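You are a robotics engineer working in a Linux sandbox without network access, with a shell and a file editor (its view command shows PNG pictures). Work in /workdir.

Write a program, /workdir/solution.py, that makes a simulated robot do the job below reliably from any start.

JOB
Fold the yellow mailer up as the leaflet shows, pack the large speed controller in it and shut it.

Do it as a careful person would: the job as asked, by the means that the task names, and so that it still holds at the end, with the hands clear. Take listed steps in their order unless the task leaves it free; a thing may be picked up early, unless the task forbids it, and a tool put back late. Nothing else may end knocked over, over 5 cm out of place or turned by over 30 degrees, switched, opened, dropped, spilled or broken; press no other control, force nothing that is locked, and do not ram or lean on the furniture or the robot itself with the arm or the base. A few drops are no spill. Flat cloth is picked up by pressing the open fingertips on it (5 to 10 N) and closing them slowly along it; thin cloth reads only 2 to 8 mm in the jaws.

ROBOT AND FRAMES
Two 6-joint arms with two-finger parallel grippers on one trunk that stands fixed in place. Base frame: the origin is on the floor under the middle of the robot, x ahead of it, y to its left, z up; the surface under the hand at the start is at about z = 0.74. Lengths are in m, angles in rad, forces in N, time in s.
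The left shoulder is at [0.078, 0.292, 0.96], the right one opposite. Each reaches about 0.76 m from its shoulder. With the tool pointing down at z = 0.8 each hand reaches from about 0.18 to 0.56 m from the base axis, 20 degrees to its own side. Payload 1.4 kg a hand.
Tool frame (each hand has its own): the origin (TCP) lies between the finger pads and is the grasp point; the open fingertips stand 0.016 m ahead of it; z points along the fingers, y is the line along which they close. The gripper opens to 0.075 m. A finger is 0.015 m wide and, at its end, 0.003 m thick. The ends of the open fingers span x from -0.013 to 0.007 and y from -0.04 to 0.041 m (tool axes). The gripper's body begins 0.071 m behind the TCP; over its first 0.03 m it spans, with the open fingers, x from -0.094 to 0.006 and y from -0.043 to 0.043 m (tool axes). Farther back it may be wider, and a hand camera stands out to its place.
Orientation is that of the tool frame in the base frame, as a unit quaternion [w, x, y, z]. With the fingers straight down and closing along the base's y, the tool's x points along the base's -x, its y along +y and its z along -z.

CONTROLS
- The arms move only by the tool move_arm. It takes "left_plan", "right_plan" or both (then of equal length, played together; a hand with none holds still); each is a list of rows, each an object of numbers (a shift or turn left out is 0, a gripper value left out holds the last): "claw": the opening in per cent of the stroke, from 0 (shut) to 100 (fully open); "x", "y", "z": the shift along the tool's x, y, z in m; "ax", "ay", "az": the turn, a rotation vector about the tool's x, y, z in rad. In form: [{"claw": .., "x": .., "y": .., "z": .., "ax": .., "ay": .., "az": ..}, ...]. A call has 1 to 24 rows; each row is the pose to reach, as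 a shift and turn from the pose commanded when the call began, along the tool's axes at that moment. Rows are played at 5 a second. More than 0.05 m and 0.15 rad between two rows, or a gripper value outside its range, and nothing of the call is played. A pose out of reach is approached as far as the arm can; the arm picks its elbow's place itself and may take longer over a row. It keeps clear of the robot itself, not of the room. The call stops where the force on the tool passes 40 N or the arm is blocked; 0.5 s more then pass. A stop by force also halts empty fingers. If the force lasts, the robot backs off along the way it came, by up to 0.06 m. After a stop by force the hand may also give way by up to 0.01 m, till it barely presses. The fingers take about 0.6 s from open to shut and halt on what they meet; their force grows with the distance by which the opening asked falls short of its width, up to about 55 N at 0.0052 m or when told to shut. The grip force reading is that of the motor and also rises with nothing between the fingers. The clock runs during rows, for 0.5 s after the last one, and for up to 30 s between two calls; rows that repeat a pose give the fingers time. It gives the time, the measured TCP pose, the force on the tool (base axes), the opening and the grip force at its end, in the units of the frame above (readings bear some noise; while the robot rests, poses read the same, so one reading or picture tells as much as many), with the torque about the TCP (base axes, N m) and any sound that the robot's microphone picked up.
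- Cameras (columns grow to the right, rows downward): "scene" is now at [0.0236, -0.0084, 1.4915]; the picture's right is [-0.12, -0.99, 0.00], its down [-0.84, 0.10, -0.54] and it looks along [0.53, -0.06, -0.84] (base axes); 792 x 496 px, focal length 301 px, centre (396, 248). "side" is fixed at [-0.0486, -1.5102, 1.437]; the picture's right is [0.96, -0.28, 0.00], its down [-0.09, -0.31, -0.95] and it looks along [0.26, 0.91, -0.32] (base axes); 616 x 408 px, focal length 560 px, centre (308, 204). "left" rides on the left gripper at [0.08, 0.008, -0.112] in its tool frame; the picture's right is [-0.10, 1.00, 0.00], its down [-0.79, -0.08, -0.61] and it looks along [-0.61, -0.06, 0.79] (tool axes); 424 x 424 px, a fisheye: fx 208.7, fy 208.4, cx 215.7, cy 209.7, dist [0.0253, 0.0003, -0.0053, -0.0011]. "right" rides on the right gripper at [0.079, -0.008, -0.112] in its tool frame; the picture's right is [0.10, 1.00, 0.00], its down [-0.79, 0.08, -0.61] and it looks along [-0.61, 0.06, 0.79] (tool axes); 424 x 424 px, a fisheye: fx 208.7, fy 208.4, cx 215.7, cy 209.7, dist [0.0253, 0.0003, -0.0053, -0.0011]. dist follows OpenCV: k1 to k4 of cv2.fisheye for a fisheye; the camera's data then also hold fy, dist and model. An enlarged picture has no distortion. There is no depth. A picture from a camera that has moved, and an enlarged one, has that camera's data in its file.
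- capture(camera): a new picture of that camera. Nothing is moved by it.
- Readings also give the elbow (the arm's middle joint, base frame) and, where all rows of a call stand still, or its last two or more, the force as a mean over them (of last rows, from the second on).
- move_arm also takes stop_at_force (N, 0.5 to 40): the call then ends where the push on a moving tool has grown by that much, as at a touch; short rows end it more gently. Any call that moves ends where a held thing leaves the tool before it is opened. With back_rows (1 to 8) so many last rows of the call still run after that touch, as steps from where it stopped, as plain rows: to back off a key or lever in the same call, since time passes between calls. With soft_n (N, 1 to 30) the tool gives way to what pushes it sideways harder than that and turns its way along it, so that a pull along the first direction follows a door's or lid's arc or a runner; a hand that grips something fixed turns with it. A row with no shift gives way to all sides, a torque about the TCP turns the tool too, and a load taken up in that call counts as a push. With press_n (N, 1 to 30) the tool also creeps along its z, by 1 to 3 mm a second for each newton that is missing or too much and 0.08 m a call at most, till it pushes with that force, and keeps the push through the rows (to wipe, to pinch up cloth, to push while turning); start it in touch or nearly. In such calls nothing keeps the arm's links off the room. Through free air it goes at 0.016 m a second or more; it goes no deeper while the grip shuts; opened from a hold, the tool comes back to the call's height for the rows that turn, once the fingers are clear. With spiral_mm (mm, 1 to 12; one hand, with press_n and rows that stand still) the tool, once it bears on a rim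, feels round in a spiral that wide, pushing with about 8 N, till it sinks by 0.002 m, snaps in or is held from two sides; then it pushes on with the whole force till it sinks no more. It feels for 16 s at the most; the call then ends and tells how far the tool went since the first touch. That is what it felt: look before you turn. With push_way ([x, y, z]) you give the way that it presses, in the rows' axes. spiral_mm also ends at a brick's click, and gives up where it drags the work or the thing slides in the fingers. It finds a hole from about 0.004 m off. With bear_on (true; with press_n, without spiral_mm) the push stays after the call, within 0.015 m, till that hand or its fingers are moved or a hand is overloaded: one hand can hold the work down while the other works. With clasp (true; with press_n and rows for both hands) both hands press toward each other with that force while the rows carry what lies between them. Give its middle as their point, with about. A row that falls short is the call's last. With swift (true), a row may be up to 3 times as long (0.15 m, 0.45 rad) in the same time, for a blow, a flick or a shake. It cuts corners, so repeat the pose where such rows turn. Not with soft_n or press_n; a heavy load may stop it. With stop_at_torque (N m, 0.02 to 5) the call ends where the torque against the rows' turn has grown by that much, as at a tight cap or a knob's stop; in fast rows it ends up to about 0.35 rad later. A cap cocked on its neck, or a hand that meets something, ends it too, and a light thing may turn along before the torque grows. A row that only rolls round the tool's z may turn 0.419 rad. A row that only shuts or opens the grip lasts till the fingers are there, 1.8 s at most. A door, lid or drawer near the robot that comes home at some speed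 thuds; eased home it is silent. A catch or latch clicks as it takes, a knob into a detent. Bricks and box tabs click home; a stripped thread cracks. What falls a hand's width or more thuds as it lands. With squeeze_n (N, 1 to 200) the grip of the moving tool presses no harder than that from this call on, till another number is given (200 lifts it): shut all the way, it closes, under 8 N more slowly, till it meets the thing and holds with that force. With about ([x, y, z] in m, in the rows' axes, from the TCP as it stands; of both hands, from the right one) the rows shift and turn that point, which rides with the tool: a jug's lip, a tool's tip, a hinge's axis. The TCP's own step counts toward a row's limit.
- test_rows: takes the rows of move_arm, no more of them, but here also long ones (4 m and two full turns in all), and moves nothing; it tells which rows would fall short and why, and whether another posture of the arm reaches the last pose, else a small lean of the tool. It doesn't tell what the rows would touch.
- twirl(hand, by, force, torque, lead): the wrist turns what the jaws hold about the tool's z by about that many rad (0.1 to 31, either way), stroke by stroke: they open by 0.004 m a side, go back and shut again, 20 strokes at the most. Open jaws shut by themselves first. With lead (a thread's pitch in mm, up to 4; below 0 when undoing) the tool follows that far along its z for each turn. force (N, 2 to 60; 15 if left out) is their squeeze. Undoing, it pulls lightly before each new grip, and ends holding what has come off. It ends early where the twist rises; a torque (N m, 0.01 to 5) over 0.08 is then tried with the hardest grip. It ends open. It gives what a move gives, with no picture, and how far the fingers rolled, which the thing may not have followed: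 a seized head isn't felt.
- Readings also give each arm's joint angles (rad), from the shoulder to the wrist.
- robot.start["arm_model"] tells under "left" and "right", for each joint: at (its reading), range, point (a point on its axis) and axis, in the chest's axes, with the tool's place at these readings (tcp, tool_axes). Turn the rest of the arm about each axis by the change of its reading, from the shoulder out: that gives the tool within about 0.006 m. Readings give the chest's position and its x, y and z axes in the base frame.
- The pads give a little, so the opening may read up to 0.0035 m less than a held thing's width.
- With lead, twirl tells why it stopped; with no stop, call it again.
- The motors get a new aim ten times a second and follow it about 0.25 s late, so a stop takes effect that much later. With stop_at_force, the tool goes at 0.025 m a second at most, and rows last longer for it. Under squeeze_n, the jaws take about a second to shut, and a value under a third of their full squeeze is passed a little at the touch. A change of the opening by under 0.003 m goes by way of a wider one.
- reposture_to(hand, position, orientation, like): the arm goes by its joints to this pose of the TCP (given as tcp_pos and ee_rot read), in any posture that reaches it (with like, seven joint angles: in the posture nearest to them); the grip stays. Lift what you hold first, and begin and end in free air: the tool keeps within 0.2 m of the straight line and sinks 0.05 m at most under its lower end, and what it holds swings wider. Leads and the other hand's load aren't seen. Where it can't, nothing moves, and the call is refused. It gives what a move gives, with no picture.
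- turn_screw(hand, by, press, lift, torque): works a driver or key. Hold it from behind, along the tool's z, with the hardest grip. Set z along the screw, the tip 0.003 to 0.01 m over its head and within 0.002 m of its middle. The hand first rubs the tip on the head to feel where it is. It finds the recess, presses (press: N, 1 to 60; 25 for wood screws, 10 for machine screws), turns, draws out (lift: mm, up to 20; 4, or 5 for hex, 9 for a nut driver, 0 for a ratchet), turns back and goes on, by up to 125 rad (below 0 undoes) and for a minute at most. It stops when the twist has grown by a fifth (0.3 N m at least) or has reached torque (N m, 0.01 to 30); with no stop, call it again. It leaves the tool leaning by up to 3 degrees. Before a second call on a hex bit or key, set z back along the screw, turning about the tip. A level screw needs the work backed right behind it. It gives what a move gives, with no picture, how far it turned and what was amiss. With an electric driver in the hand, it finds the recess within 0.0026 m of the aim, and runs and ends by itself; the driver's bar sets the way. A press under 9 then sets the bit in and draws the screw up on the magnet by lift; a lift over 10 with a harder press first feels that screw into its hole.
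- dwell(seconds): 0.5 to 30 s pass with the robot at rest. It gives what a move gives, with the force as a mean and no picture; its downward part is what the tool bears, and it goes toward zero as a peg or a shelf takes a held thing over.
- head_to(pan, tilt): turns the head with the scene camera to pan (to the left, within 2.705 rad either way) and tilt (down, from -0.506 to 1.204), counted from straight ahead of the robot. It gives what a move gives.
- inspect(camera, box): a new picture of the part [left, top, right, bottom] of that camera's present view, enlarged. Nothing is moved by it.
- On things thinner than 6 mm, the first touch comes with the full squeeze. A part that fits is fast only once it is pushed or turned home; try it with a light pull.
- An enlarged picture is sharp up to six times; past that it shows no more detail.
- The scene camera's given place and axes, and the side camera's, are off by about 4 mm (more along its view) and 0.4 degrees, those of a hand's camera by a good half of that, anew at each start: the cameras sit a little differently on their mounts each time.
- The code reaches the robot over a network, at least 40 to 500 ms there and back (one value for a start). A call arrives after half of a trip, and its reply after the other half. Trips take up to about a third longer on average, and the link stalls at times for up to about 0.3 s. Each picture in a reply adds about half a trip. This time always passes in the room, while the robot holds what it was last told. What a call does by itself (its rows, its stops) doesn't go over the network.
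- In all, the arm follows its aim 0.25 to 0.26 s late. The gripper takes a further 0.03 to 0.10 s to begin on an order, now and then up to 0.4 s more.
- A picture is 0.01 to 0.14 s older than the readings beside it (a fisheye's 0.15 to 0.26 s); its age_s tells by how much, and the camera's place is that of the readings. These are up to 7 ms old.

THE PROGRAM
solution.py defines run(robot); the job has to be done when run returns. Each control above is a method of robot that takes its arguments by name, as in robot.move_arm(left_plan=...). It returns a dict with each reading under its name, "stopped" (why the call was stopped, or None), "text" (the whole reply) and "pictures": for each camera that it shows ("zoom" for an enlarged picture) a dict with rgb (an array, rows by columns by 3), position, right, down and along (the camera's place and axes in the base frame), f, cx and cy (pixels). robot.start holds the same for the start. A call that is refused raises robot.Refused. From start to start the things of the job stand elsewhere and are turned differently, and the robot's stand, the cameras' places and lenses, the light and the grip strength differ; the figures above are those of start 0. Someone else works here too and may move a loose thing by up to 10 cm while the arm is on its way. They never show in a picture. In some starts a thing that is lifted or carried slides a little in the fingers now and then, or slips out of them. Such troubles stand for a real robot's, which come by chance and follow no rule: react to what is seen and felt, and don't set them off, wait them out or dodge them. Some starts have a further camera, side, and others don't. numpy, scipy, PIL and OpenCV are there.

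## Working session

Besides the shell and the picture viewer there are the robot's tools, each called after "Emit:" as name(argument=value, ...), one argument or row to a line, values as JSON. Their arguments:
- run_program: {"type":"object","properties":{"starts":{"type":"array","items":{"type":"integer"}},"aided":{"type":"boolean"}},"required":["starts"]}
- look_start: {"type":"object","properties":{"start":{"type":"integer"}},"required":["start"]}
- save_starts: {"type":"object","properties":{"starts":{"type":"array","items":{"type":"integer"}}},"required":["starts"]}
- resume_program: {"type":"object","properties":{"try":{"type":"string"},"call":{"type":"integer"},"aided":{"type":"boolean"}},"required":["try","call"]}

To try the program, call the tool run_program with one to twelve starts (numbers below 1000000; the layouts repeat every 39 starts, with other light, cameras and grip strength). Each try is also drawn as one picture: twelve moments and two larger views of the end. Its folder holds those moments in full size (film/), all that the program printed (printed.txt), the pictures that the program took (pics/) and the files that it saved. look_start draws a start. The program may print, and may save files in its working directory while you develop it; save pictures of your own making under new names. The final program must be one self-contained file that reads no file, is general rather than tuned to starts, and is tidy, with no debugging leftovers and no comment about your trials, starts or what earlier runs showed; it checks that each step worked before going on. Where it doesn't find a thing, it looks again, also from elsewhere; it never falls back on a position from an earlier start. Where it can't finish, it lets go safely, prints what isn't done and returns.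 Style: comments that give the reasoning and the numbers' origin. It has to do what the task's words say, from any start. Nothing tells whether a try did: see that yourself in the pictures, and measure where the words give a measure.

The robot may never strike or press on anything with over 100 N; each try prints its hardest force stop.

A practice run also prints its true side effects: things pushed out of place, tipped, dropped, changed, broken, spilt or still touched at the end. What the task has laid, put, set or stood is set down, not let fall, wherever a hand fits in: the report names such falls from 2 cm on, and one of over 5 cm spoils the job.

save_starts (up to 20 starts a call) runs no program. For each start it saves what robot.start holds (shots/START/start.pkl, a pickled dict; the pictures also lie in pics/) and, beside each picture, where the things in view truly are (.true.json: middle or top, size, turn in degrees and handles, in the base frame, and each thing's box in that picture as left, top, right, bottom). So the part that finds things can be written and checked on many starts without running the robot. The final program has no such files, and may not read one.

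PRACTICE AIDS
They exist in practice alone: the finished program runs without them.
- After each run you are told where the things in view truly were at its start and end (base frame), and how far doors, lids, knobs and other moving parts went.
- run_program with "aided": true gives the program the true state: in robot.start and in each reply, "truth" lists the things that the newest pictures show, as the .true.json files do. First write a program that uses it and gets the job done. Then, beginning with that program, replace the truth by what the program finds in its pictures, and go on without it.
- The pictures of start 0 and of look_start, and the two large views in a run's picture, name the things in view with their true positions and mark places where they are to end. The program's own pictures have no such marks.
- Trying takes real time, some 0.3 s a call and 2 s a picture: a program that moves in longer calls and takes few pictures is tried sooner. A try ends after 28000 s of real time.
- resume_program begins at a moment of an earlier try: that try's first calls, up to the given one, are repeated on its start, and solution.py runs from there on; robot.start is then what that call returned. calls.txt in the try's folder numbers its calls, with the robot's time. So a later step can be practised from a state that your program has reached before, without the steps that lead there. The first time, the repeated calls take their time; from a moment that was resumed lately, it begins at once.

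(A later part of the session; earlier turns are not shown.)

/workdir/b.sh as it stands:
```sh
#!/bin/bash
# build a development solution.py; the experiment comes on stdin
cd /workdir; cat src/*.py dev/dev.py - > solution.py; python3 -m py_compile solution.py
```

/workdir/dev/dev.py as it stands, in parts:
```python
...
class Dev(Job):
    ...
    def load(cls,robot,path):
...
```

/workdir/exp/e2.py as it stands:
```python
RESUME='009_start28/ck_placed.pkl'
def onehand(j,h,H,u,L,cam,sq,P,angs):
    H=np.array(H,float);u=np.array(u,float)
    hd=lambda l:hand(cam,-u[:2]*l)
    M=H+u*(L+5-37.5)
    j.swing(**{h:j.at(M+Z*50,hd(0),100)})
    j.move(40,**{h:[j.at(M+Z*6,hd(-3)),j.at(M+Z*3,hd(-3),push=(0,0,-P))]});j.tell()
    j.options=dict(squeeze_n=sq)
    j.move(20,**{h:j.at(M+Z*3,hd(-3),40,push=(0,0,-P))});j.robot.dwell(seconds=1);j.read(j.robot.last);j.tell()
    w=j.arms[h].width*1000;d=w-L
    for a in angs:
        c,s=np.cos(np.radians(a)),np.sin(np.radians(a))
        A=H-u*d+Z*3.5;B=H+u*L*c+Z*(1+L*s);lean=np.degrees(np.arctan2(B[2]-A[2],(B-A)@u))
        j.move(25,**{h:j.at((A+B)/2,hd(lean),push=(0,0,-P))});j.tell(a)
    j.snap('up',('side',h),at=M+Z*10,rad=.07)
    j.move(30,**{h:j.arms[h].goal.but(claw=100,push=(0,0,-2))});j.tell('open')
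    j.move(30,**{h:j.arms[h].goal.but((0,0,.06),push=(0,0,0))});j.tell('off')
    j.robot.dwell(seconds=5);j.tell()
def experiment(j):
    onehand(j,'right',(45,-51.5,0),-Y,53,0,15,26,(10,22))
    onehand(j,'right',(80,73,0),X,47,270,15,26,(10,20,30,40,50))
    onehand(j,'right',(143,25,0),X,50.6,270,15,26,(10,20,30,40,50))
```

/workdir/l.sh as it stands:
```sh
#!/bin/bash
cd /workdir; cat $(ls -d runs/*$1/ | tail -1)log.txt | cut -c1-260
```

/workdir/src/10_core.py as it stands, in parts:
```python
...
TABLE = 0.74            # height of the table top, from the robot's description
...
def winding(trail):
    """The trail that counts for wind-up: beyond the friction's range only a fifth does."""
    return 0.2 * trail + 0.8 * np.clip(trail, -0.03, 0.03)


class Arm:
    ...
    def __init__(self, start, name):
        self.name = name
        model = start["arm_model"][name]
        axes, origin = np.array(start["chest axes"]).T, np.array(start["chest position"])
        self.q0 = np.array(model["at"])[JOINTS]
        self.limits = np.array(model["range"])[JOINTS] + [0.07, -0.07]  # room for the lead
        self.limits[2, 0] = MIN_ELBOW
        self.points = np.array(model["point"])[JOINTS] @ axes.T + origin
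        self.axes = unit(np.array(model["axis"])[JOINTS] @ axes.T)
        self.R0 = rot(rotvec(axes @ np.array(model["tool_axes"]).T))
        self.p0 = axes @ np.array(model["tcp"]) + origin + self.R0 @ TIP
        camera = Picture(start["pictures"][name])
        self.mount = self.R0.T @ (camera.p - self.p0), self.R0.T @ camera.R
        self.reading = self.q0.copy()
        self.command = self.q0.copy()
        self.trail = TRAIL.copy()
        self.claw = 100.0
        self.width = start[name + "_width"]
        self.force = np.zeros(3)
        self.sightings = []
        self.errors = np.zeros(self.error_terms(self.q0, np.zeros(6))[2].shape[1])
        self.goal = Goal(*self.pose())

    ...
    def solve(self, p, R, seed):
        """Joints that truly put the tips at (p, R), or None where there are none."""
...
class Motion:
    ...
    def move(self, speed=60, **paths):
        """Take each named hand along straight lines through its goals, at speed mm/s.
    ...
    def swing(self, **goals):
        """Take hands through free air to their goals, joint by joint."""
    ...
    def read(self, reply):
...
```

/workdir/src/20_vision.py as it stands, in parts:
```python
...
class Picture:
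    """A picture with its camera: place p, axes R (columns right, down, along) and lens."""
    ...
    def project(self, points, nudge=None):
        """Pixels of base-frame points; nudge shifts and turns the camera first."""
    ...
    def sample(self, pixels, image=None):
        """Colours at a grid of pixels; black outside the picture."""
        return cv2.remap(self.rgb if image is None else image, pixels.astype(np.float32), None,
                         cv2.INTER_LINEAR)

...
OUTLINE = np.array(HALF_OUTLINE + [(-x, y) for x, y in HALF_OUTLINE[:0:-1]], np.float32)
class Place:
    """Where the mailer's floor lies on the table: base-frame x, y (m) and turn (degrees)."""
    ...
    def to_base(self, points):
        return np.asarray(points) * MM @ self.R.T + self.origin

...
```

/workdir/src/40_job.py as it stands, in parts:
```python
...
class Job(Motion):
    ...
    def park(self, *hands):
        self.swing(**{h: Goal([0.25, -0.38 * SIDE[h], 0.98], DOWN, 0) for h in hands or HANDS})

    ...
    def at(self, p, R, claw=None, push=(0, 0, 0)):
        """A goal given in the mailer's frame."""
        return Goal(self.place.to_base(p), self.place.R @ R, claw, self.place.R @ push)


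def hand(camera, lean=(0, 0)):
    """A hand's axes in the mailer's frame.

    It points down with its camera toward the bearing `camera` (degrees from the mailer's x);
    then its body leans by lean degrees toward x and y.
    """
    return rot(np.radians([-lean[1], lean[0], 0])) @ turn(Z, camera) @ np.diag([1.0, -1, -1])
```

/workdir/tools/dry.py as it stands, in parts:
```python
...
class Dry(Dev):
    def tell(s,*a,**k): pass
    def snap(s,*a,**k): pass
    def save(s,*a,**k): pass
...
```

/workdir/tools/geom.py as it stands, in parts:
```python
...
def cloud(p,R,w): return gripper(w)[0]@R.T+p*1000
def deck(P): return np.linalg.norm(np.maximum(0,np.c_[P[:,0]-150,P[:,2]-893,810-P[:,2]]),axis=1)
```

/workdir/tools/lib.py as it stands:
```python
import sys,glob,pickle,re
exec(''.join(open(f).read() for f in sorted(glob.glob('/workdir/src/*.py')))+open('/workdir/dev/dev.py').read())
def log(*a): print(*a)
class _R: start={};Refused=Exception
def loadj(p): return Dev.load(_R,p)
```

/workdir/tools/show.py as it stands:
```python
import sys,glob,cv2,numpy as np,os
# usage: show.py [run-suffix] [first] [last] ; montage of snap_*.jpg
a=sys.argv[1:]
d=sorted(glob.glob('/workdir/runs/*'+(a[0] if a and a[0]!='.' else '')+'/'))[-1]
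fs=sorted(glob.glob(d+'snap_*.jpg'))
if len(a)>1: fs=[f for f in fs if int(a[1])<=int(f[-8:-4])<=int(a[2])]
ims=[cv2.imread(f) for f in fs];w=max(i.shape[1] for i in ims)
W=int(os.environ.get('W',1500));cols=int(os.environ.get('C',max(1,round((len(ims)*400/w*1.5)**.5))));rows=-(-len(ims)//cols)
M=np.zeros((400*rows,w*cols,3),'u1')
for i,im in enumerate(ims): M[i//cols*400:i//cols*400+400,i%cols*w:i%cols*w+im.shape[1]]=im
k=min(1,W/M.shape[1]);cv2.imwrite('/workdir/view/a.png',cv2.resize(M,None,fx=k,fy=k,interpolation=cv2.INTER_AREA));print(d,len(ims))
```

```bash
cd /workdir; python3 - <<'E'
s=open('exp/e2.py').read()
s=s[:s.index('def experiment')]+'''def experiment(j):
    onehand(j,'right',(80,-73,0),X,47,270,15,24,(10,20,30,40,48))
    onehand(j,'left',(-143,-25,0),-X,50.6,270,15,24,(10,20,30,40,50,60))
'''
open('exp/e2.py','w').write(s)
s=open('src/10_core.py').read()
s=s.replace('''    """The trail that counts for wind-up: beyond the friction's range only a fifth does."""
    return 0.2 * trail + 0.8 * np.clip(trail, -0.03, 0.03)''','''    """The trail that counts for wind-up: in the wrist, only a fifth of what exceeds friction."""
    return trail - np.repeat([0, 0.8], 3) * (trail - np.clip(trail, -0.03, 0.03))''')
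open('src/10_core.py','w').write(s)
E
./b.sh < exp/e2.py; python3 tools/dry.py
cat > tools/reach.py <<'E'
exec(open('/workdir/tools/lib.py').read());exec(open('/workdir/tools/geom.py').read())
j=loadj('009_start28/ck_placed.pkl');a=j.arms['right']
def ok(p,R):
    q=a.solve(p,R,np.array([np.arctan2(p[1]+.3,p[0]-.06),.6,1.6,.5,1.57,0]))
    return q is not None and deck(cloud(p,R,40)).min()>12
if __name__=='__main__':
  print(a.limits.T)
  # lean range toward +x (away from robot) and +y (left), camera toward the robot / toward the right
  for x in(.25,.3,.35,.4,.45,.5,.55):
    for y in(-.15,0,.1):
        p=np.array([x,y,.75]);o=''
        for cam in(180,270):
            for ax in(0,1):
                r=[l for l in range(-70,71,10) if ok(p,hand(cam,np.eye(2)[ax]*l))]
                o+=' cam%d lean%s %-11s'%(cam,'xy'[ax],(r[0],r[-1]) if r else '-')
        print(x,y,o)
E
python3 tools/reach.py
```

```text
the right hand cannot reach [0.338, -0.027, 0.808] j.move(30,**{h:j.arms[h].goal.but((0,0,.06),push=(0,0,0))});j.tell('off')
[[-2.5 -1.5  0.6 -1.5  0.1 -2. ]
 [ 2.9  2.   3.   1.5  3.   2. ]]
0.25 -0.15  cam180 leanx (10, 60)    cam180 leany -           cam270 leanx (-20, 60)   cam270 leany (-70, 60)  
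0.25 0  cam180 leanx (10, 40)    cam180 leany -           cam270 leanx (-20, 40)   cam270 leany (-60, 30)  
0.25 0.1  cam180 leanx (10, 30)    cam180 leany -           cam270 leanx (-20, 20)   cam270 leany (-60, 10)  
0.3 -0.15  cam180 leanx (-60, 50)   cam180 leany (-70, 50)   cam270 leanx (-50, 50)   cam270 leany (-70, 60)  
0.3 0  cam180 leanx (-70, 30)   cam180 leany (-70, 30)   cam270 leanx (-50, 30)   cam270 leany (-70, 30)  
0.3 0.1  cam180 leanx (-70, 10)   cam180 leany (-70, 10)   cam270 leanx (-50, 10)   cam270 leany (-70, 0)   
0.35 -0.15  cam180 leanx (-60, 40)   cam180 leany (-70, 50)   cam270 leanx (-60, 40)   cam270 leany (-70, 50)  
0.35 0  cam180 leanx (-70, 20)   cam180 leany (-70, 20)   cam270 leanx (-70, 20)   cam270 leany (-70, 20)  
0.35 0.1  cam180 leanx (-70, 0)    cam180 leany (-70, 0)    cam270 leanx (-70, 0)    cam270 leany (-70, 0)   
0.4 -0.15  cam180 leanx (-60, 30)   cam180 leany (-70, 40)   cam270 leanx (-60, 30)   cam270 leany (-70, 50)  
0.4 0  cam180 leanx (-70, 10)   cam180 leany (-70, 10)   cam270 leanx (-70, 10)   cam270 leany (-70, 10)  
0.4 0.1  cam180 leanx (-70, -10)  cam180 leany (-70, -10)  cam270 leanx (-70, -10)  cam270 leany (-70, -10) 
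0.45 -0.15  cam180 leanx (-60, 20)   cam180 leany (-70, 40)   cam270 leanx (-60, 20)   cam270 leany (-70, 40)  
0.45 0  cam180 leanx (-70, 0)    cam180 leany (-70, 0)    cam270 leanx (-70, 0)    cam270 leany (-70, 0)   
0.45 0.1  cam180 leanx (-70, -20)  cam180 leany (-70, -20)  cam270 leanx (-70, -20)  cam270 leany (-70, -20) 
0.5 -0.15  cam180 leanx (-70, 0)    cam180 leany (-70, 20)   cam270 leanx (-60, 10)   cam270 leany (-70, 30)  
0.5 0  cam180 leanx (-70, -10)  cam180 leany (-70, -20)  cam270 leanx (-70, -10)  cam270 leany (-70, -10) 
0.5 0.1  cam180 leanx (-70, -30)  cam180 leany (-70, -40)  cam270 leanx (-70, -30)  cam270 leany (-70, -30) 
0.55 -0.15  cam180 leanx (-70, -10)  cam180 leany (-70, -10)  cam270 leanx (-70, 0)    cam270 leany (-70, 10)  
0.55 0  cam180 leanx (-70, -20)  cam180 leany (-70, -40)  cam270 leanx (-70, -20)  cam270 leany (-70, -30) 
0.55 0.1  cam180 leanx (-70, -40)  cam180 leany (-70, -60)  cam270 leanx (-70, -50)  cam270 leany (-70, -50) 
```

```bash
cd /workdir; python3 - <<'E'
s=open('exp/e2.py').read()
s=s[:s.index('def experiment')]+'''def experiment(j):
    onehand(j,'left',(80,-73,0),X,47,270,15,24,(10,20,30,40,50,60))
    RL=hand(270,(-35,0));RR=hand(270,(30,0))
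    j.move(left=[j.at((-10,-73,50),RL,0),j.at((-10,-73,6),RL),j.at((-10,-73,5),RL,push=(0,0,-12))])
    def arc(a,r=36,off=5):
        c,s=np.cos(np.radians(a)),np.sin(np.radians(a))
        return j.at((80+r*c+off*s,-73,1.5+r*s-off*c),RR)
    j.swing(right=j.at((140,-73,60),RR,0));j.move(right=j.at((135,-73,8),RR))
    for top in (75,90,105,120,140,160):
        j.move(40,right=[arc(a) for a in range(30,top+1,5)]);j.tell(top)
        if top in(90,160): j.snap('top',('side','right'),at=(80,-70,20),rad=.1)
        if top==105: j.robot.dwell(seconds=15);j.tell('held')
        j.move(40,right=[arc(a) for a in range(top-10,20,-10)]);j.tell('back')
        if top==120: j.robot.dwell(seconds=30);j.tell('later')
    j.robot.dwell(seconds=10);j.tell()
'''
open('exp/e2.py','w').write(s)
E
./b.sh < exp/e2.py; python3 tools/dry.py
```

```text
BAD keep 398 deck 2 table 22 lim 0.81  j.move(25,**{h:j.at((A+B)/2,hd(lean),push=(0,0,-P))});j.tell(a)
BAD keep 406 deck -10 table 17 lim 0.69  j.move(25,**{h:j.at((A+B)/2,hd(lean),push=(0,0,-P))});j.tell(a)
BAD keep 415 deck -10 table 11 lim 0.69  j.move(30,**{h:j.arms[h].goal.but(claw=100,push=(0,0,-2))});j.tell('open')
BAD keep 396 deck 4 table 27 lim 0.55  j.move(left=[j.at((-10,-73,50),RL,0),j.at((-10,-73,6),RL),j.at((-10,-73,5),RL,push=(0,0,-12))])
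BAD keep 180 deck 4 table 84 lim 0.17  j.swing(right=j.at((140,-73,60),RR,0));j.move(right=j.at((135,-73,8),RR))
BAD keep 182 deck 4 table 32 lim 0.92  j.swing(right=j.at((140,-73,60),RR,0));j.move(right=j.at((135,-73,8),RR))
BAD keep 134 deck 4 table 34 lim 0.92  j.move(40,right=[arc(a) for a in range(30,top+1,5)]);j.tell(top)
BAD keep 147 deck 4 table 36 lim 0.92  j.move(40,right=[arc(a) for a in range(top-10,20,-10)]);j.tell('back')
BAD keep 123 deck 4 table 39 lim 0.92  j.move(40,right=[arc(a) for a in range(30,top+1,5)]);j.tell(top)
BAD keep 137 deck 4 table 39 lim 0.92  j.move(40,right=[arc(a) for a in range(top-10,20,-10)]);j.tell('back')
BAD keep 114 deck 4 table 39 lim 0.92  j.move(40,right=[arc(a) for a in range(30,top+1,5)]);j.tell(top)
BAD keep 127 deck 4 table 36 lim 0.92  j.move(40,right=[arc(a) for a in range(top-10,20,-10)]);j.tell('back')
BAD keep 104 deck 4 table 39 lim 0.92  j.move(40,right=[arc(a) for a in range(30,top+1,5)]);j.tell(top)
BAD keep 118 deck 4 table 39 lim 0.92  j.move(40,right=[arc(a) for a in range(top-10,20,-10)]);j.tell('back')
BAD keep 94 deck 4 table 39 lim 0.92  j.move(40,right=[arc(a) for a in range(30,top+1,5)]);j.tell(top)
BAD keep 107 deck 4 table 39 lim 0.92  j.move(40,right=[arc(a) for a in range(top-10,20,-10)]);j.tell('back')
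BAD keep 88 deck 4 table 39 lim 0.92 (57, 'finger', 'finger') j.move(40,right=[arc(a) for a in range(30,top+1,5)]);j.tell(top)
BAD keep 100 deck 4 table 39 lim 0.92  j.move(40,right=[arc(a) for a in range(top-10,20,-10)]);j.tell('back')
dry done
```

Emit:
resume_program(
  try="009_start28",
  call=37,
  aided=true,
)

```text
start 28: the program ran to its end; ended at 91 s after 10 calls; force stops 0; side effects: return box front is still touched; picture: runs/020_start28/film.png
truly, at the start (base frame, m): yellow mailer middle [0.406, 0.127, 0.741], turned -70.0 degrees; large speed controller middle [0.524, -0.156, 0.758], turned 98.0 degrees; yellow mailer inside top [0.41, 0.128, 0.743], turned -70.0 degrees; blue plug middle [0.372, -0.531, 0.746], turned -180.0 degrees; orange plug middle [0.317, -0.531, 0.746], turned -180.0 degrees; blue lead middle [0.375, -0.415, 0.743]; orange lead middle [0.32, -0.415, 0.743]; red plug middle [0.262, -0.529, 0.746], turned -180.0 degrees; red lead middle [0.265, -0.415, 0.743]; yellow mailer left front ear middle [0.299, 0.197, 0.741], turned to -0.0 degrees (shut 90.0, open 0.0); yellow mailer left outer wall middle [0.369, 0.23, 0.741], turned to -0.0 degrees (shut 90.0, open 0.0); yellow mailer front wall middle [0.333, 0.1, 0.741], turned to 0.0 degrees (shut 90.0, open 0.0); blue plug middle [0.372, -0.298, 0.746], turned 0.0 degrees; yellow mailer left wall top middle [0.359, 0.258, 0.741], turned to -0.0 degrees (shut 90.0, open 0.0); orange plug middle [0.317, -0.298, 0.746], turned 0.0 degrees; yellow mailer left inner wall middle [0.349, 0.285, 0.741], turned to -0.0 degrees (shut 90.0, open 0.0)
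truly, at the end (base frame, m): yellow mailer middle [0.389, 0.082, 0.742], turned -76.0 degrees; large speed controller middle [0.524, -0.156, 0.758], turned 98.0 degrees; yellow mailer inside top [0.393, 0.083, 0.743], turned -76.0 degrees; yellow mailer right front ear middle [0.339, -0.035, 0.747], turned to 14.7 degrees (shut 90.0, open 0.0); yellow mailer right outer wall middle [0.416, -0.025, 0.742], turned to 0.2 degrees (shut 90.0, open 0.0); yellow mailer front wall middle [0.314, 0.063, 0.741], turned to 0.0 degrees (shut 90.0, open 0.0); yellow mailer right wall top middle [0.423, -0.053, 0.742], turned to 0.0 degrees (shut 90.0, open 0.0); yellow mailer right inner wall middle [0.43, -0.082, 0.742], turned to -0.0 degrees (shut 90.0, open 0.0); yellow mailer right back ear middle [0.488, 0.002, 0.742], turned to 0.0 degrees (shut 90.0, open 0.0); yellow mailer back wall middle [0.465, 0.101, 0.742], turned to -0.0 degrees (shut 90.0, open 0.0); yellow mailer left front ear middle [0.29, 0.163, 0.742], turned to 0.0 degrees (shut 90.0, open 0.0); yellow mailer left outer wall middle [0.362, 0.189, 0.742], turned to 0.1 degrees (shut 90.0, open 0.0); yellow mailer right lid wing middle [0.562, 0.032, 0.742], turned to 0.0 degrees (shut 90.0, open 0.0); yellow mailer left wall top middle [0.355, 0.218, 0.742], turned to 0.0 degrees (shut 90.0, open 0.0); yellow mailer left back ear middle [0.438, 0.2, 0.742], turned to 0.2 degrees (shut 90.0, open 0.0); yellow mailer lid middle [0.539, 0.12, 0.742], turned to 0.0 degrees (shut 90.0, open 0.0)
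truly, parts that move: yellow mailer left front ear turns from 90 (shut) to 0 (open) degrees: -0 at the start, -0 to -0 on the way, 0 at the end; yellow mailer left outer wall turns from 90 (shut) to 0 (open) degrees: -0 at the start, -0 to 0.1 on the way, 0.1 at the end; yellow mailer front wall turns from 90 (shut) to 0 (open) degrees: 0 at the start, 0 to 0.1 on the way, 0 at the end; yellow mailer left wall top turns from 90 (shut) to 0 (open) degrees: -0 at the start, -0 to -0 on the way, 0 at the end; yellow mailer left inner wall turns from 90 (shut) to 0 (open) degrees: -0 at the start, -0 to -0 on the way, -0 at the end; yellow mailer right front ear turns from 90 (shut) to 0 (open) degrees: 0 at the start, 0 to 31.7 on the way, 14.7 at the end; yellow mailer right outer wall turns from 90 (shut) to 0 (open) degrees: 0 at the start, 0 to 0.2 on the way, 0.2 at the end; yellow mailer right wall top turns from 90 (shut) to 0 (open) degrees: 0 at the start, 0 to 0 on the way, 0 at the end
ine 272, in follow
    self.play({h: [plan[i] for i in part] for h, plan in plans.items()})
    ~~~~~~~~~^^^^^^^^^^^^^^^^^^^^^^^^^^^^^^^^^^^^^^^^^^^^^^^^^^^^^^^^^^^
  File "solution.py", line 300, in play
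    raise Failed(reply["stopped"] or "a hand fell short")
<run_path>.Failed: a hand fell short
```

```bash
cd /workdir; ./l.sh; python3 tools/show.py
```

```text
39  L[96.6,-75.6,3.3]f[-3,0,27]w74 m[1,2,2] 0 t0 
41  L[100.9,-72.9,4.3]f[0,-1,24]w64 m[4,2,2] 0 t0 
42 10 L[99.6,-73.4,7.3]f[7,1,21]w64 m[4,2,2] 0 t0 rfe=11
43 20 L[97.5,-74.2,11.4]f[7,1,22]w63 m[4,2,2] 0 t0 rfe=21
44 30 L[96.4,-75.1,15.2]f[6,0,19]w60 m[4,2,2] 0 t0 rfe=31
45 40 L[94.7,-74.6,17.0]f[6,2,18]w49 m[-2,4,2] -1 t0 rfe=32
46 50 L[84.8,-73.9,13.3]f[7,0,16]w29 m[-3,4,2] -1 t0 rfe=15
  !! 47 ["left hand out of reach, approached as far as the arm can: row 1 (row 1: the arm would meet the robot's body; short by 0.006 m and 0.035 rad)"]
Traceback (most recent call last):
  File "solution.py", line 695, in run
    try: experiment(j)
         ~~~~~~~~~~^^^
  File "solution.py", line 718, in experiment
    onehand(j,'left',(80,-73,0),X,47,270,15,24,(10,20,30,40,50,60))
    ~~~~~~~^^^^^^^^^^^^^^^^^^^^^^^^^^^^^^^^^^^^^^^^^^^^^^^^^^^^^^^^
  File "solution.py", line 712, in onehand
    j.move(25,**{h:j.at((A+B)/2,hd(lean),push=(0,0,-P))});j.tell(a)
    ~~~~~~^^^^^^^^^^^^^^^^^^^^^^^^^^^^^^^^^^^^^^^^^^^^^^^
  File "solution.py", line 238, in move
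    self.follow(tracks)
    ~~~~~~~~~~~^^^^^^^^
  File "solution.py", line 690, in follow
    super().follow(tracks,*a,**k)
    ~~~~~~~~~~~~~~^^^^^^^^^^^^^^^
  File "solution.py", line 272, in follow
    self.play({h: [plan[i] for i in part] for h, plan in plans.items()})
    ~~~~~~~~~^^^^^^^^^^^^^^^^^^^^^^^^^^^^^^^^^^^^^^^^^^^^^^^^^^^^^^^^^^^
  File "solution.py", line 300, in play
    raise Failed(reply["stopped"] or "a hand fell short")
<run_path>.Failed: a hand fell short

Traceback (most recent call last):
  File "/workdir/tools/show.py", line 7, in <module>
    ims=[cv2.imread(f) for f in fs];w=max(i.shape[1] for i in ims)
                                      ~~~^^^^^^^^^^^^^^^^^^^^^^^^^
ValueError: max() iterable argument is empty
```

```bash
cd /workdir; sed -i 's/(10,20,30,40,50,60))/(15,30))/; s/RL=hand(270,(-35,0));RR=hand(270,(30,0))/RL=hand(240,(-30,0));RR=hand(270,(45,0))/; s/arc(a) for a in range(30,top+1,5)/arc(a) for a in range(15,top+1,5)/; s/(135,-73,8)/(140,-73,5)/' exp/e2.py; ./b.sh < exp/e2.py; python3 tools/dry.py
```

```text
dry done
```

Emit:
resume_program(
  try="009_start28",
  call=37,
  aided=true,
)

```text
start 28: the program ran to its end; ended at 101 s after 13 calls; force stops 1, the hardest at 40 N; side effects: return box front is still touched; picture: runs/021_start28/film.png
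truly, at the start (base frame, m): yellow mailer middle [0.406, 0.127, 0.741], turned -70.0 degrees; large speed controller middle [0.524, -0.156, 0.758], turned 98.0 degrees; yellow mailer inside top [0.41, 0.128, 0.743], turned -70.0 degrees; blue plug middle [0.372, -0.531, 0.746], turned -180.0 degrees; orange plug middle [0.317, -0.531, 0.746], turned -180.0 degrees; blue lead middle [0.375, -0.415, 0.743]; orange lead middle [0.32, -0.415, 0.743]; red plug middle [0.262, -0.529, 0.746], turned -180.0 degrees; red lead middle [0.265, -0.415, 0.743]; yellow mailer left front ear middle [0.299, 0.197, 0.741], turned to -0.0 degrees (shut 90.0, open 0.0); yellow mailer left outer wall middle [0.369, 0.23, 0.741], turned to -0.0 degrees (shut 90.0, open 0.0); yellow mailer front wall middle [0.333, 0.1, 0.741], turned to 0.0 degrees (shut 90.0, open 0.0); blue plug middle [0.372, -0.298, 0.746], turned 0.0 degrees; yellow mailer left wall top middle [0.359, 0.258, 0.741], turned to -0.0 degrees (shut 90.0, open 0.0); orange plug middle [0.317, -0.298, 0.746], turned 0.0 degrees; yellow mailer left inner wall middle [0.349, 0.285, 0.741], turned to -0.0 degrees (shut 90.0, open 0.0)
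truly, at the end (base frame, m): yellow mailer middle [0.387, 0.075, 0.742], turned -75.0 degrees; large speed controller middle [0.524, -0.156, 0.758], turned 98.0 degrees; yellow mailer inside top [0.391, 0.076, 0.743], turned -75.0 degrees; yellow mailer front wall middle [0.312, 0.055, 0.741], turned to 0.0 degrees (shut 90.0, open 0.0); yellow mailer left front ear middle [0.287, 0.155, 0.742], turned to 0.1 degrees (shut 90.0, open 0.0); yellow mailer left outer wall middle [0.36, 0.181, 0.742], turned to 0.1 degrees (shut 90.0, open 0.0); yellow mailer left wall top middle [0.352, 0.21, 0.742], turned to -0.0 degrees (shut 90.0, open 0.0); yellow mailer right front ear middle [0.338, -0.043, 0.745], turned to 10.3 degrees (shut 90.0, open 0.0); yellow mailer back wall middle [0.463, 0.094, 0.742], turned to -0.1 degrees (shut 90.0, open 0.0); yellow mailer right outer wall middle [0.415, -0.032, 0.742], turned to 0.0 degrees (shut 90.0, open 0.0); yellow mailer left inner wall middle [0.345, 0.238, 0.742], turned to -0.0 degrees (shut 90.0, open 0.0); yellow mailer left back ear middle [0.436, 0.193, 0.742], turned to 0.2 degrees (shut 90.0, open 0.0); yellow mailer right wall top middle [0.422, -0.061, 0.742], turned to 0.0 degrees (shut 90.0, open 0.0); yellow mailer right back ear middle [0.487, -0.005, 0.742], turned to 0.0 degrees (shut 90.0, open 0.0); yellow mailer right inner wall middle [0.429, -0.089, 0.742], turned to -0.0 degrees (shut 90.0, open 0.0); yellow mailer lid middle [0.537, 0.114, 0.742], turned to 0.1 degrees (shut 90.0, open 0.0)
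truly, parts that move: yellow mailer left front ear turns from 90 (shut) to 0 (open) degrees: -0 at the start, -0 to 0.1 on the way, 0.1 at the end; yellow mailer left outer wall turns from 90 (shut) to 0 (open) degrees: -0 at the start, -0 to 0.2 on the way, 0.1 at the end; yellow mailer front wall turns from 90 (shut) to 0 (open) degrees: 0 at the start, 0 to 0.1 on the way, 0 at the end; yellow mailer left wall top turns from 90 (shut) to 0 (open) degrees: -0 at the start, -0 to -0 on the way, -0 at the end; yellow mailer left inner wall turns from 90 (shut) to 0 (open) degrees: -0 at the start, -0 to -0 on the way, -0 at the end; yellow mailer right front ear turns from 90 (shut) to 0 (open) degrees: 0 at the start, 0 to 31.1 on the way, 10.3 at the end; yellow mailer right outer wall turns from 90 (shut) to 0 (open) degrees: 0 at the start, 0 to 0.1 on the way, 0 at the end; yellow mailer right wall top turns from 90 (shut) to 0 (open) degrees: 0 at the start, 0 to 0 on the way, 0 at the end
^^^^^^^^^^^^^^^^^^^^^
  File "solution.py", line 300, in play
    raise Failed(reply["stopped"] or "a hand fell short")
<run_path>.Failed: stopped in row 17 (left hand): the force on the tool passed its limit at 40 N (the readings are from after the stop); the commanded pose is now the measured one
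```

```bash
cd /workdir; ./l.sh; python3 tools/show.py
```

```text
39  L[96.6,-75.6,3.3]f[-3,0,27]w74 m[1,2,2] 0 t0 
41  L[99.5,-73.4,3.4]f[1,-2,24]w64 m[4,2,2] 0 t0 
42 15 L[98.3,-74.0,9.2]f[6,0,21]w63 m[4,2,2] 0 t0 rfe=16
43 30 L[95.8,-75.1,15.2]f[6,0,19]w60 m[4,2,2] 0 t0 rfe=31
46 snap up L[95.8,-75.1,15.2]f[6,0,19]w60 m[4,2,2] 0 t0 rfe=31
47 open L[102.6,-72.0,20.6]f[-1,-2,3]w75 m[2,3,1] 0 t0 rfe=10
48 off L[91.1,-74.7,71.1]f[1,1,-2]w75 m[0,2,2] -1 t0 rfe=10
49  L[91.1,-74.7,71.1]f[1,1,-2]w75 m[0,2,2] -1 t0 rfe=10
  !! 50 ['stops so far: 1, the hardest at 40 N', 'stopped in row 17 (left hand): the force on the tool passed its limit at 40 N (the readings are from after the stop); the commanded pose is now the measured one']
Traceback (most recent call last):
  File "solution.py", line 695, in run
    try: experiment(j)
         ~~~~~~~~~~^^^
  File "solution.py", line 720, in experiment
    j.move(left=[j.at((-10,-73,50),RL,0),j.at((-10,-73,6),RL),j.at((-10,-73,5),RL,push=(0,0,-12))])
    ~~~~~~^^^^^^^^^^^^^^^^^^^^^^^^^^^^^^^^^^^^^^^^^^^^^^^^^^^^^^^^^^^^^^^^^^^^^^^^^^^^^^^^^^^^^^^^^
  File "solution.py", line 238, in move
    self.follow(tracks)
    ~~~~~~~~~~~^^^^^^^^
  File "solution.py", line 690, in follow
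    super().follow(tracks,*a,**k)
    ~~~~~~~~~~~~~~^^^^^^^^^^^^^^^
  File "solution.py", line 272, in follow
    self.play({h: [plan[i] for i in part] for h, plan in plans.items()})
    ~~~~~~~~~^^^^^^^^^^^^^^^^^^^^^^^^^^^^^^^^^^^^^^^^^^^^^^^^^^^^^^^^^^^
  File "solution.py", line 300, in play
    raise Failed(reply["stopped"] or "a hand fell short")
<run_path>.Failed: stopped in row 17 (left hand): the force on the tool passed its limit at 40 N (the readings are from after the stop); the commanded pose is now the measured one

/workdir/runs/021_start28/ 1
```

```bash
cd /workdir; sed -i 's/j.move(left=\[j.at((-10,-73,50),RL,0),j.at((-10,-73,6),RL),j.at((-10,-73,5),RL,push=(0,0,-12))\])/j.move(left=[j.at((-10,-73,50),RL,0),j.at((-10,-73,14),RL)]);j.move(15,left=j.at((-10,-73,7),RL));j.move(left=j.at((-10,-73,7),RL,push=(0,0,-12)))/; s/(140,-73,5)/(140,-73,7)/' exp/e2.py; ./b.sh < exp/e2.py; python3 tools/dry.py
```

```text
dry done
```

Emit:
resume_program(
  try="009_start28",
  call=37,
  aided=true,
)

```text
start 28: the program ran to its end; ended at 219 s after 39 calls; force stops 0; side effects: return box front is still touched; picture: runs/022_start28/film.png
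truly, at the start (base frame, m): yellow mailer middle [0.406, 0.127, 0.741], turned -70.0 degrees; large speed controller middle [0.524, -0.156, 0.758], turned 98.0 degrees; yellow mailer inside top [0.41, 0.128, 0.743], turned -70.0 degrees; blue plug middle [0.372, -0.531, 0.746], turned -180.0 degrees; orange plug middle [0.317, -0.531, 0.746], turned -180.0 degrees; blue lead middle [0.375, -0.415, 0.743]; orange lead middle [0.32, -0.415, 0.743]; red plug middle [0.262, -0.529, 0.746], turned -180.0 degrees; red lead middle [0.265, -0.415, 0.743]; yellow mailer left front ear middle [0.299, 0.197, 0.741], turned to -0.0 degrees (shut 90.0, open 0.0); yellow mailer left outer wall middle [0.369, 0.23, 0.741], turned to -0.0 degrees (shut 90.0, open 0.0); yellow mailer front wall middle [0.333, 0.1, 0.741], turned to 0.0 degrees (shut 90.0, open 0.0); blue plug middle [0.372, -0.298, 0.746], turned 0.0 degrees; yellow mailer left wall top middle [0.359, 0.258, 0.741], turned to -0.0 degrees (shut 90.0, open 0.0); orange plug middle [0.317, -0.298, 0.746], turned 0.0 degrees; yellow mailer left inner wall middle [0.349, 0.285, 0.741], turned to -0.0 degrees (shut 90.0, open 0.0)
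truly, at the end (base frame, m): yellow mailer middle [0.387, 0.078, 0.742], turned -76.0 degrees; large speed controller middle [0.524, -0.156, 0.758], turned 98.0 degrees; yellow mailer inside top [0.391, 0.079, 0.743], turned -76.0 degrees; yellow mailer front wall middle [0.312, 0.059, 0.741], turned to 0.0 degrees (shut 90.0, open 0.0); yellow mailer right front ear middle [0.333, -0.021, 0.764], turned to 83.8 degrees (shut 90.0, open 0.0); yellow mailer right outer wall middle [0.414, -0.029, 0.742], turned to 0.0 degrees (shut 90.0, open 0.0); yellow mailer right wall top middle [0.422, -0.058, 0.742], turned to -0.0 degrees (shut 90.0, open 0.0); yellow mailer right inner wall middle [0.429, -0.086, 0.742], turned to -0.0 degrees (shut 90.0, open 0.0); yellow mailer left front ear middle [0.288, 0.158, 0.742], turned to 0.0 degrees (shut 90.0, open 0.0); yellow mailer left outer wall middle [0.36, 0.184, 0.742], turned to 0.0 degrees (shut 90.0, open 0.0); yellow mailer left wall top middle [0.353, 0.213, 0.742], turned to -0.0 degrees (shut 90.0, open 0.0); yellow mailer right back ear middle [0.487, -0.003, 0.742], turned to 0.0 degrees (shut 90.0, open 0.0); yellow mailer back wall middle [0.463, 0.097, 0.742], turned to -0.0 degrees (shut 90.0, open 0.0); yellow mailer left inner wall middle [0.345, 0.241, 0.742], turned to -0.0 degrees (shut 90.0, open 0.0); yellow mailer left back ear middle [0.436, 0.196, 0.742], turned to 0.2 degrees (shut 90.0, open 0.0); yellow mailer right lid wing middle [0.56, 0.028, 0.742], turned to 0.0 degrees (shut 90.0, open 0.0)
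truly, parts that move: yellow mailer left front ear turns from 90 (shut) to 0 (open) degrees: -0 at the start, -0 to -0 on the way, 0 at the end; yellow mailer left outer wall turns from 90 (shut) to 0 (open) degrees: -0 at the start, -0 to 0.1 on the way, 0 at the end; yellow mailer front wall turns from 90 (shut) to 0 (open) degrees: 0 at the start, 0 to 0.1 on the way, 0 at the end; yellow mailer left wall top turns from 90 (shut) to 0 (open) degrees: -0 at the start, -0 to -0 on the way, -0 at the end; yellow mailer left inner wall turns from 90 (shut) to 0 (open) degrees: -0 at the start, -0 to -0 on the way, -0 at the end; yellow mailer right front ear turns from 90 (shut) to 0 (open) degrees: 0 at the start, 0 to 156.5 on the way, 83.8 at the end; yellow mailer right outer wall turns from 90 (shut) to 0 (open) degrees: 0 at the start, 0 to 0.1 on the way, 0 at the end; yellow mailer right wall top turns from 90 (shut) to 0 (open) degrees: 0 at the start, 0 to 0 on the way, -0 at the end
```

```bash
cd /workdir; ./l.sh; python3 tools/show.py
```

```text
39  L[96.6,-75.6,3.3]f[-3,0,27]w74 m[1,2,2] 0 t0 
41  L[99.5,-73.4,3.4]f[1,-2,24]w64 m[4,2,2] 0 t0 
42 15 L[98.3,-74.0,9.2]f[6,0,21]w63 m[4,2,2] 0 t0 rfe=16
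43 30 L[95.9,-75.0,15.0]f[6,1,20]w60 m[4,2,2] 0 t0 rfe=31
46 snap up L[95.9,-75.0,15.0]f[6,1,20]w60 m[4,2,2] 0 t0 rfe=31
47 open L[103.1,-72.1,20.5]f[-1,-2,4]w75 m[2,3,1] 0 t0 rfe=10
48 off L[91.0,-75.1,71.1]f[1,1,-2]w75 m[0,1,2] -1 t0 rfe=10
49  L[91.0,-75.1,71.1]f[1,1,-2]w75 m[0,1,2] -1 t0 rfe=10
55 75 L[-9.4,-73.5,7.0]f[-1,-1,14] R[102.0,-72.4,26.4]f[2,1,-2] m[1,1,1] -1 t0 rfe=54
56 back L[-9.4,-73.5,7.0]f[-2,-2,15] R[115.3,-68.0,13.0]f[0,-1,2] m[1,1,1] -1 t0 rfe=30
57 90 L[-9.4,-73.3,7.1]f[-1,-2,14] R[90.1,-74.4,30.2]f[0,2,-3] m[1,1,1] -1 t0 rfe=76
59 snap top L[-9.4,-73.3,7.1]f[-1,-2,14] R[90.1,-74.4,30.2]f[0,2,-3] m[1,1,1] -1 t0 rfe=76
60 back L[-9.3,-73.4,7.1]f[0,-2,15] R[112.8,-70.7,15.4]f[0,-2,2] m[1,1,1] -1 t0 rfe=38
61 105 L[-9.4,-73.1,7.1]f[0,-1,14] R[79.0,-73.6,30.9]f[1,0,0] m[1,1,1] -1 t0 rfe=97
62 held L[-9.4,-73.1,7.1]f[0,-1,14] R[79.0,-73.6,30.9]f[1,0,0] m[1,1,1] -1 t0 rfe=99
63 back L[-9.5,-72.9,7.1]f[-1,-1,15] R[114.0,-70.0,12.8]f[-1,-2,2] m[1,1,2] -1 t0 rfe=58
65 120 L[-9.5,-72.9,7.0]f[-1,-1,14] R[71.5,-72.9,31.3]f[3,-2,2] m[1,1,2] -1 t0 rfe=112
66 back L[-9.5,-72.8,7.0]f[0,-1,14] R[115.0,-68.4,14.9]f[-1,-2,2] m[1,1,2] -1 t0 rfe=62
67 later L[-9.5,-72.8,7.0]f[0,-1,14] R[115.0,-68.4,14.9]f[-1,-2,2] m[1,1,2] -1 t0 rfe=61
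69 140 L[-9.4,-73.1,7.0]f[0,0,15] R[58.0,-72.4,27.4]f[1,-5,2] m[1,1,2] -1 t0 rfe=135
70 back L[-9.4,-73.0,7.0]f[0,0,13] R[113.7,-72.5,14.5]f[0,-2,3] m[1,1,2] -1 t0 rfe=71
72 160 L[-9.4,-73.0,7.0]f[-1,0,15] R[49.9,-70.9,18.9]f[2,-2,3] m[1,1,2] -1 t0 rfe=156
74 snap top L[-9.4,-73.0,7.0]f[-1,0,15] R[49.9,-70.9,18.9]f[2,-2,3] m[1,1,2] -1 t0 rfe=156
75 back L[-9.3,-73.0,7.0]f[-1,-1,15] R[113.4,-68.9,16.3]f[1,-1,3] m[1,1,2] -1 t0 rfe=84
76  L[-9.3,-73.0,7.0]f[-1,-1,15] R[113.4,-68.9,16.3]f[1,-1,3] m[1,1,2] -1 t0 rfe=84
/workdir/runs/022_start28/ 3
```

```bash
cd /workdir; cat > tools/tops.py <<'E'
exec(open('/workdir/tools/lib.py').read())
ims=[]
for s in range(int(sys.argv[1]),int(sys.argv[2])):
    st=pickle.load(open(f'/workdir/shots/{s}/start.pkl','rb'));pic=Picture(st['pictures']['scene'])
    xs,ys=np.arange(.8,.05,-.003),np.arange(.5,-.45,-.003)
    g=np.stack([*np.meshgrid(xs,ys,indexing='ij'),np.full((len(xs),len(ys)),TABLE)],-1)
    v=pic.sample(pic.project(g));v=np.ascontiguousarray((255*(v/np.percentile(v,99)).clip(0,1)**.8)[...,::-1].astype('u1'))
    px=lambda p:np.int32(np.c_[(.5-p[:,1])/.003,(.8-p[:,0])/.003])
    cv2.polylines(v,[px(Place(.36,.02,-90).to_base(np.c_[OUTLINE,OUTLINE[:,0]*0]))],True,(255,255,0),1)
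    cv2.putText(v,str(s),(3,16),0,.6,(0,255,0),2);ims.append(v)
while len(ims)%5: ims.append(ims[0]*0)
cv2.imwrite('/workdir/view/'+sys.argv[3]+'.png',np.vstack([np.hstack(ims[i:i+5]) for i in range(0,len(ims),5)]))
E
python3 tools/tops.py 0 20 a; python3 tools/tops.py 20 39 b
```

```text
(no output)
```

View /workdir/view/a.png

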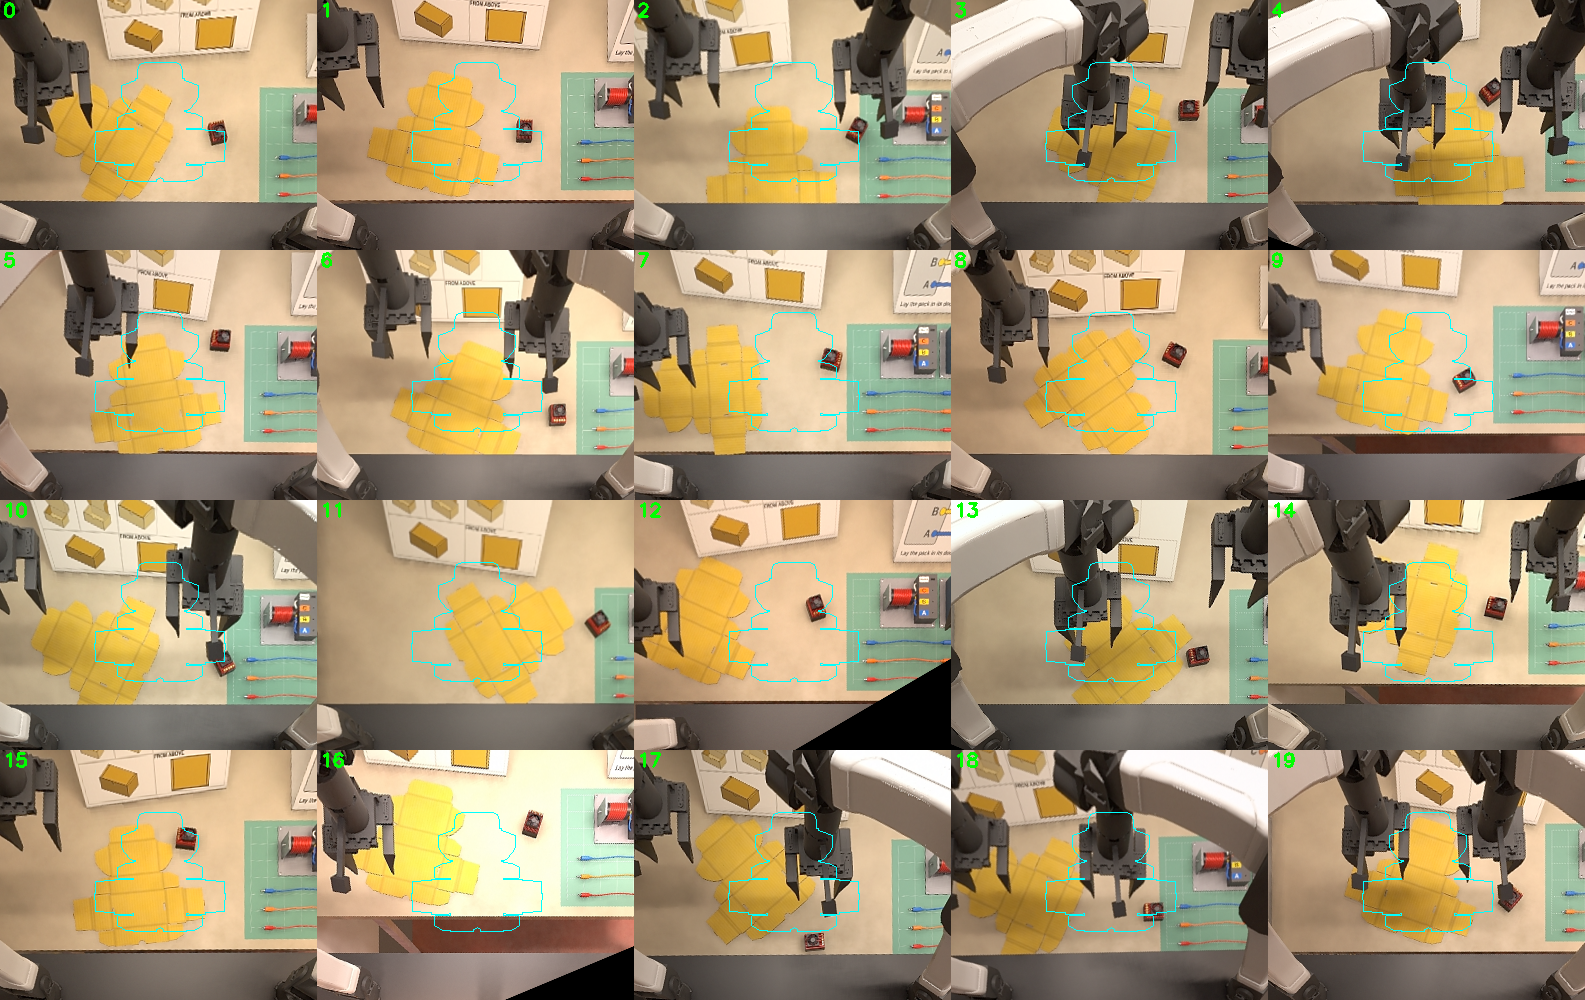

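View /workdir/view/b.png

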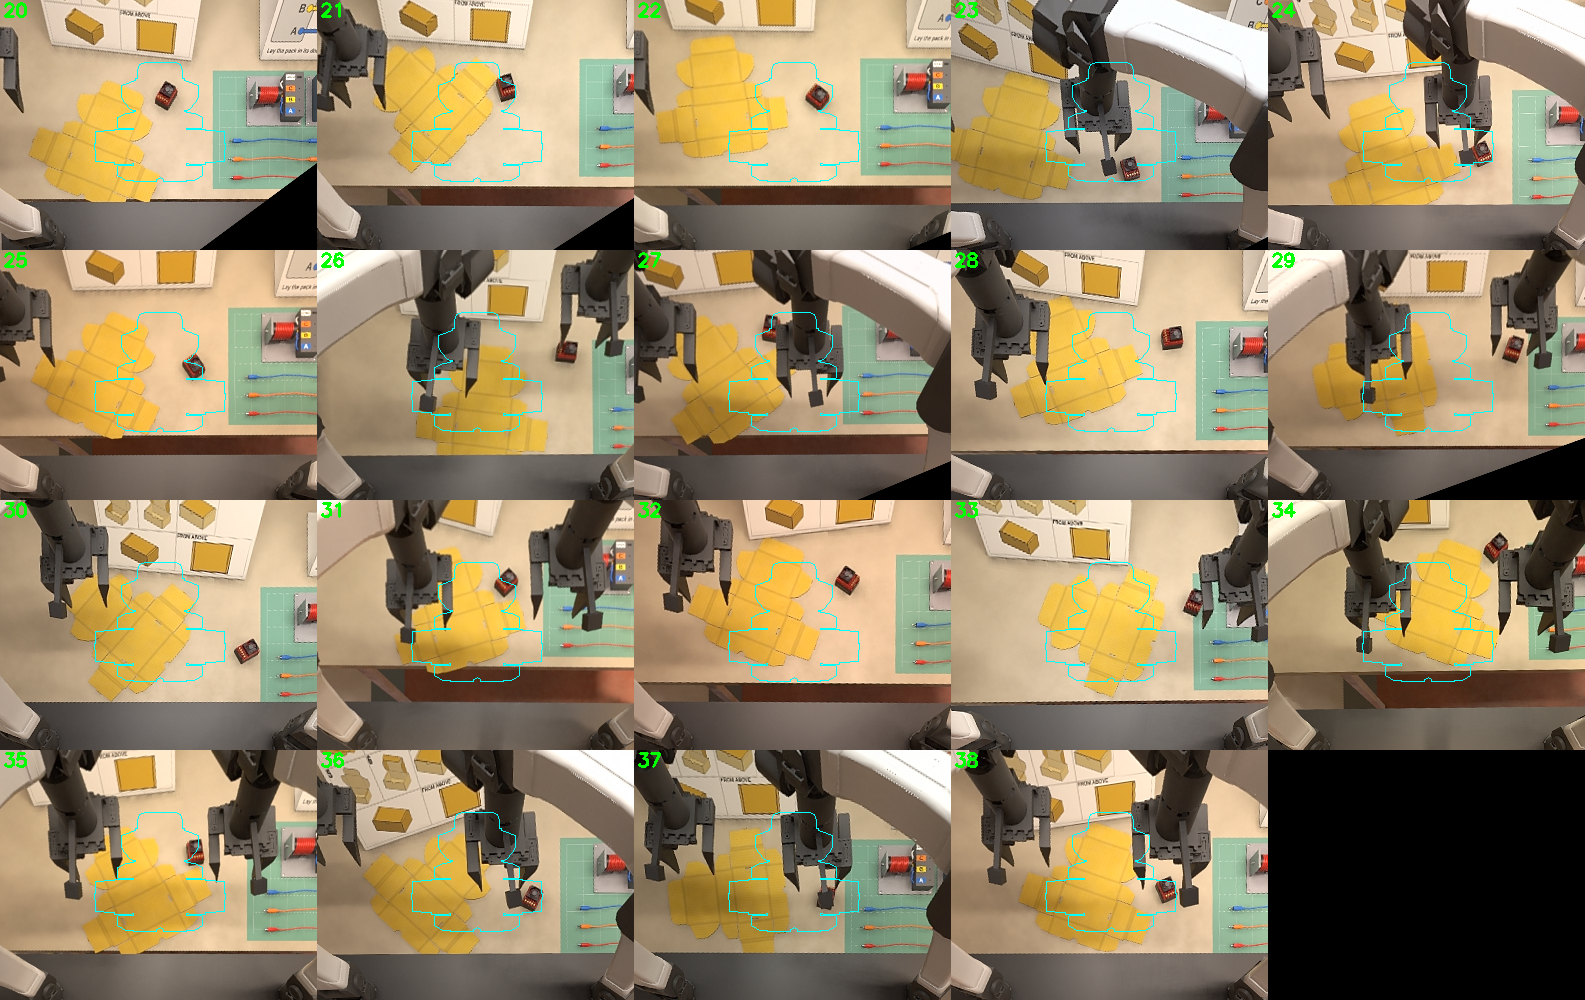

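```bash
cd /workdir; python3 - <<'E'
s=open('exp/e2.py').read()
s=s[:s.index('    for top in')]+'''    j.save('ear')
    for hold in (0,0,0,5,15,30,60):
        j.move(50,right=[arc(a) for a in range(15,121,15)])
        for i in range(hold//30): j.robot.dwell(seconds=30)
        if hold%30: j.robot.dwell(seconds=hold%30)
        j.tell('held %d'%hold)
        j.move(50,right=[arc(a) for a in range(105,14,-15)]);j.tell('back')
    j.robot.dwell(seconds=30);j.tell()
    j.move(left=j.at((-10,-73,60),RL),right=j.at((180,-73,80),RR));j.park('right')
    R=hand(250);j.swing(left=j.at((0,20,50),R,100))
    for P,pl in((12,Place(.36,.05,-100)),(20,Place(.38,.12,-60)),(7,Place(.36,.05,-90))):
        j.move(40,left=j.at((0,20,9),R));j.move(15,left=j.at((0,20,4.5),R));j.move(left=j.at((0,20,4.5),R,push=(0,0,-P)));j.tell('press')
        j.place=pl
        j.move(40,left=j.at((0,20,4.5),R,push=(0,0,-P)));j.tell('moved')
        j.move(left=[j.at((0,20,4.5),R,push=(0,0,-p)) for p in np.linspace(P,0,8)]+[j.at((0,20,20),R)]);j.tell('off')
'''
open('exp/e2.py','w').write(s)
E
./b.sh < exp/e2.py; python3 tools/dry.py
```

```text
dry done
```

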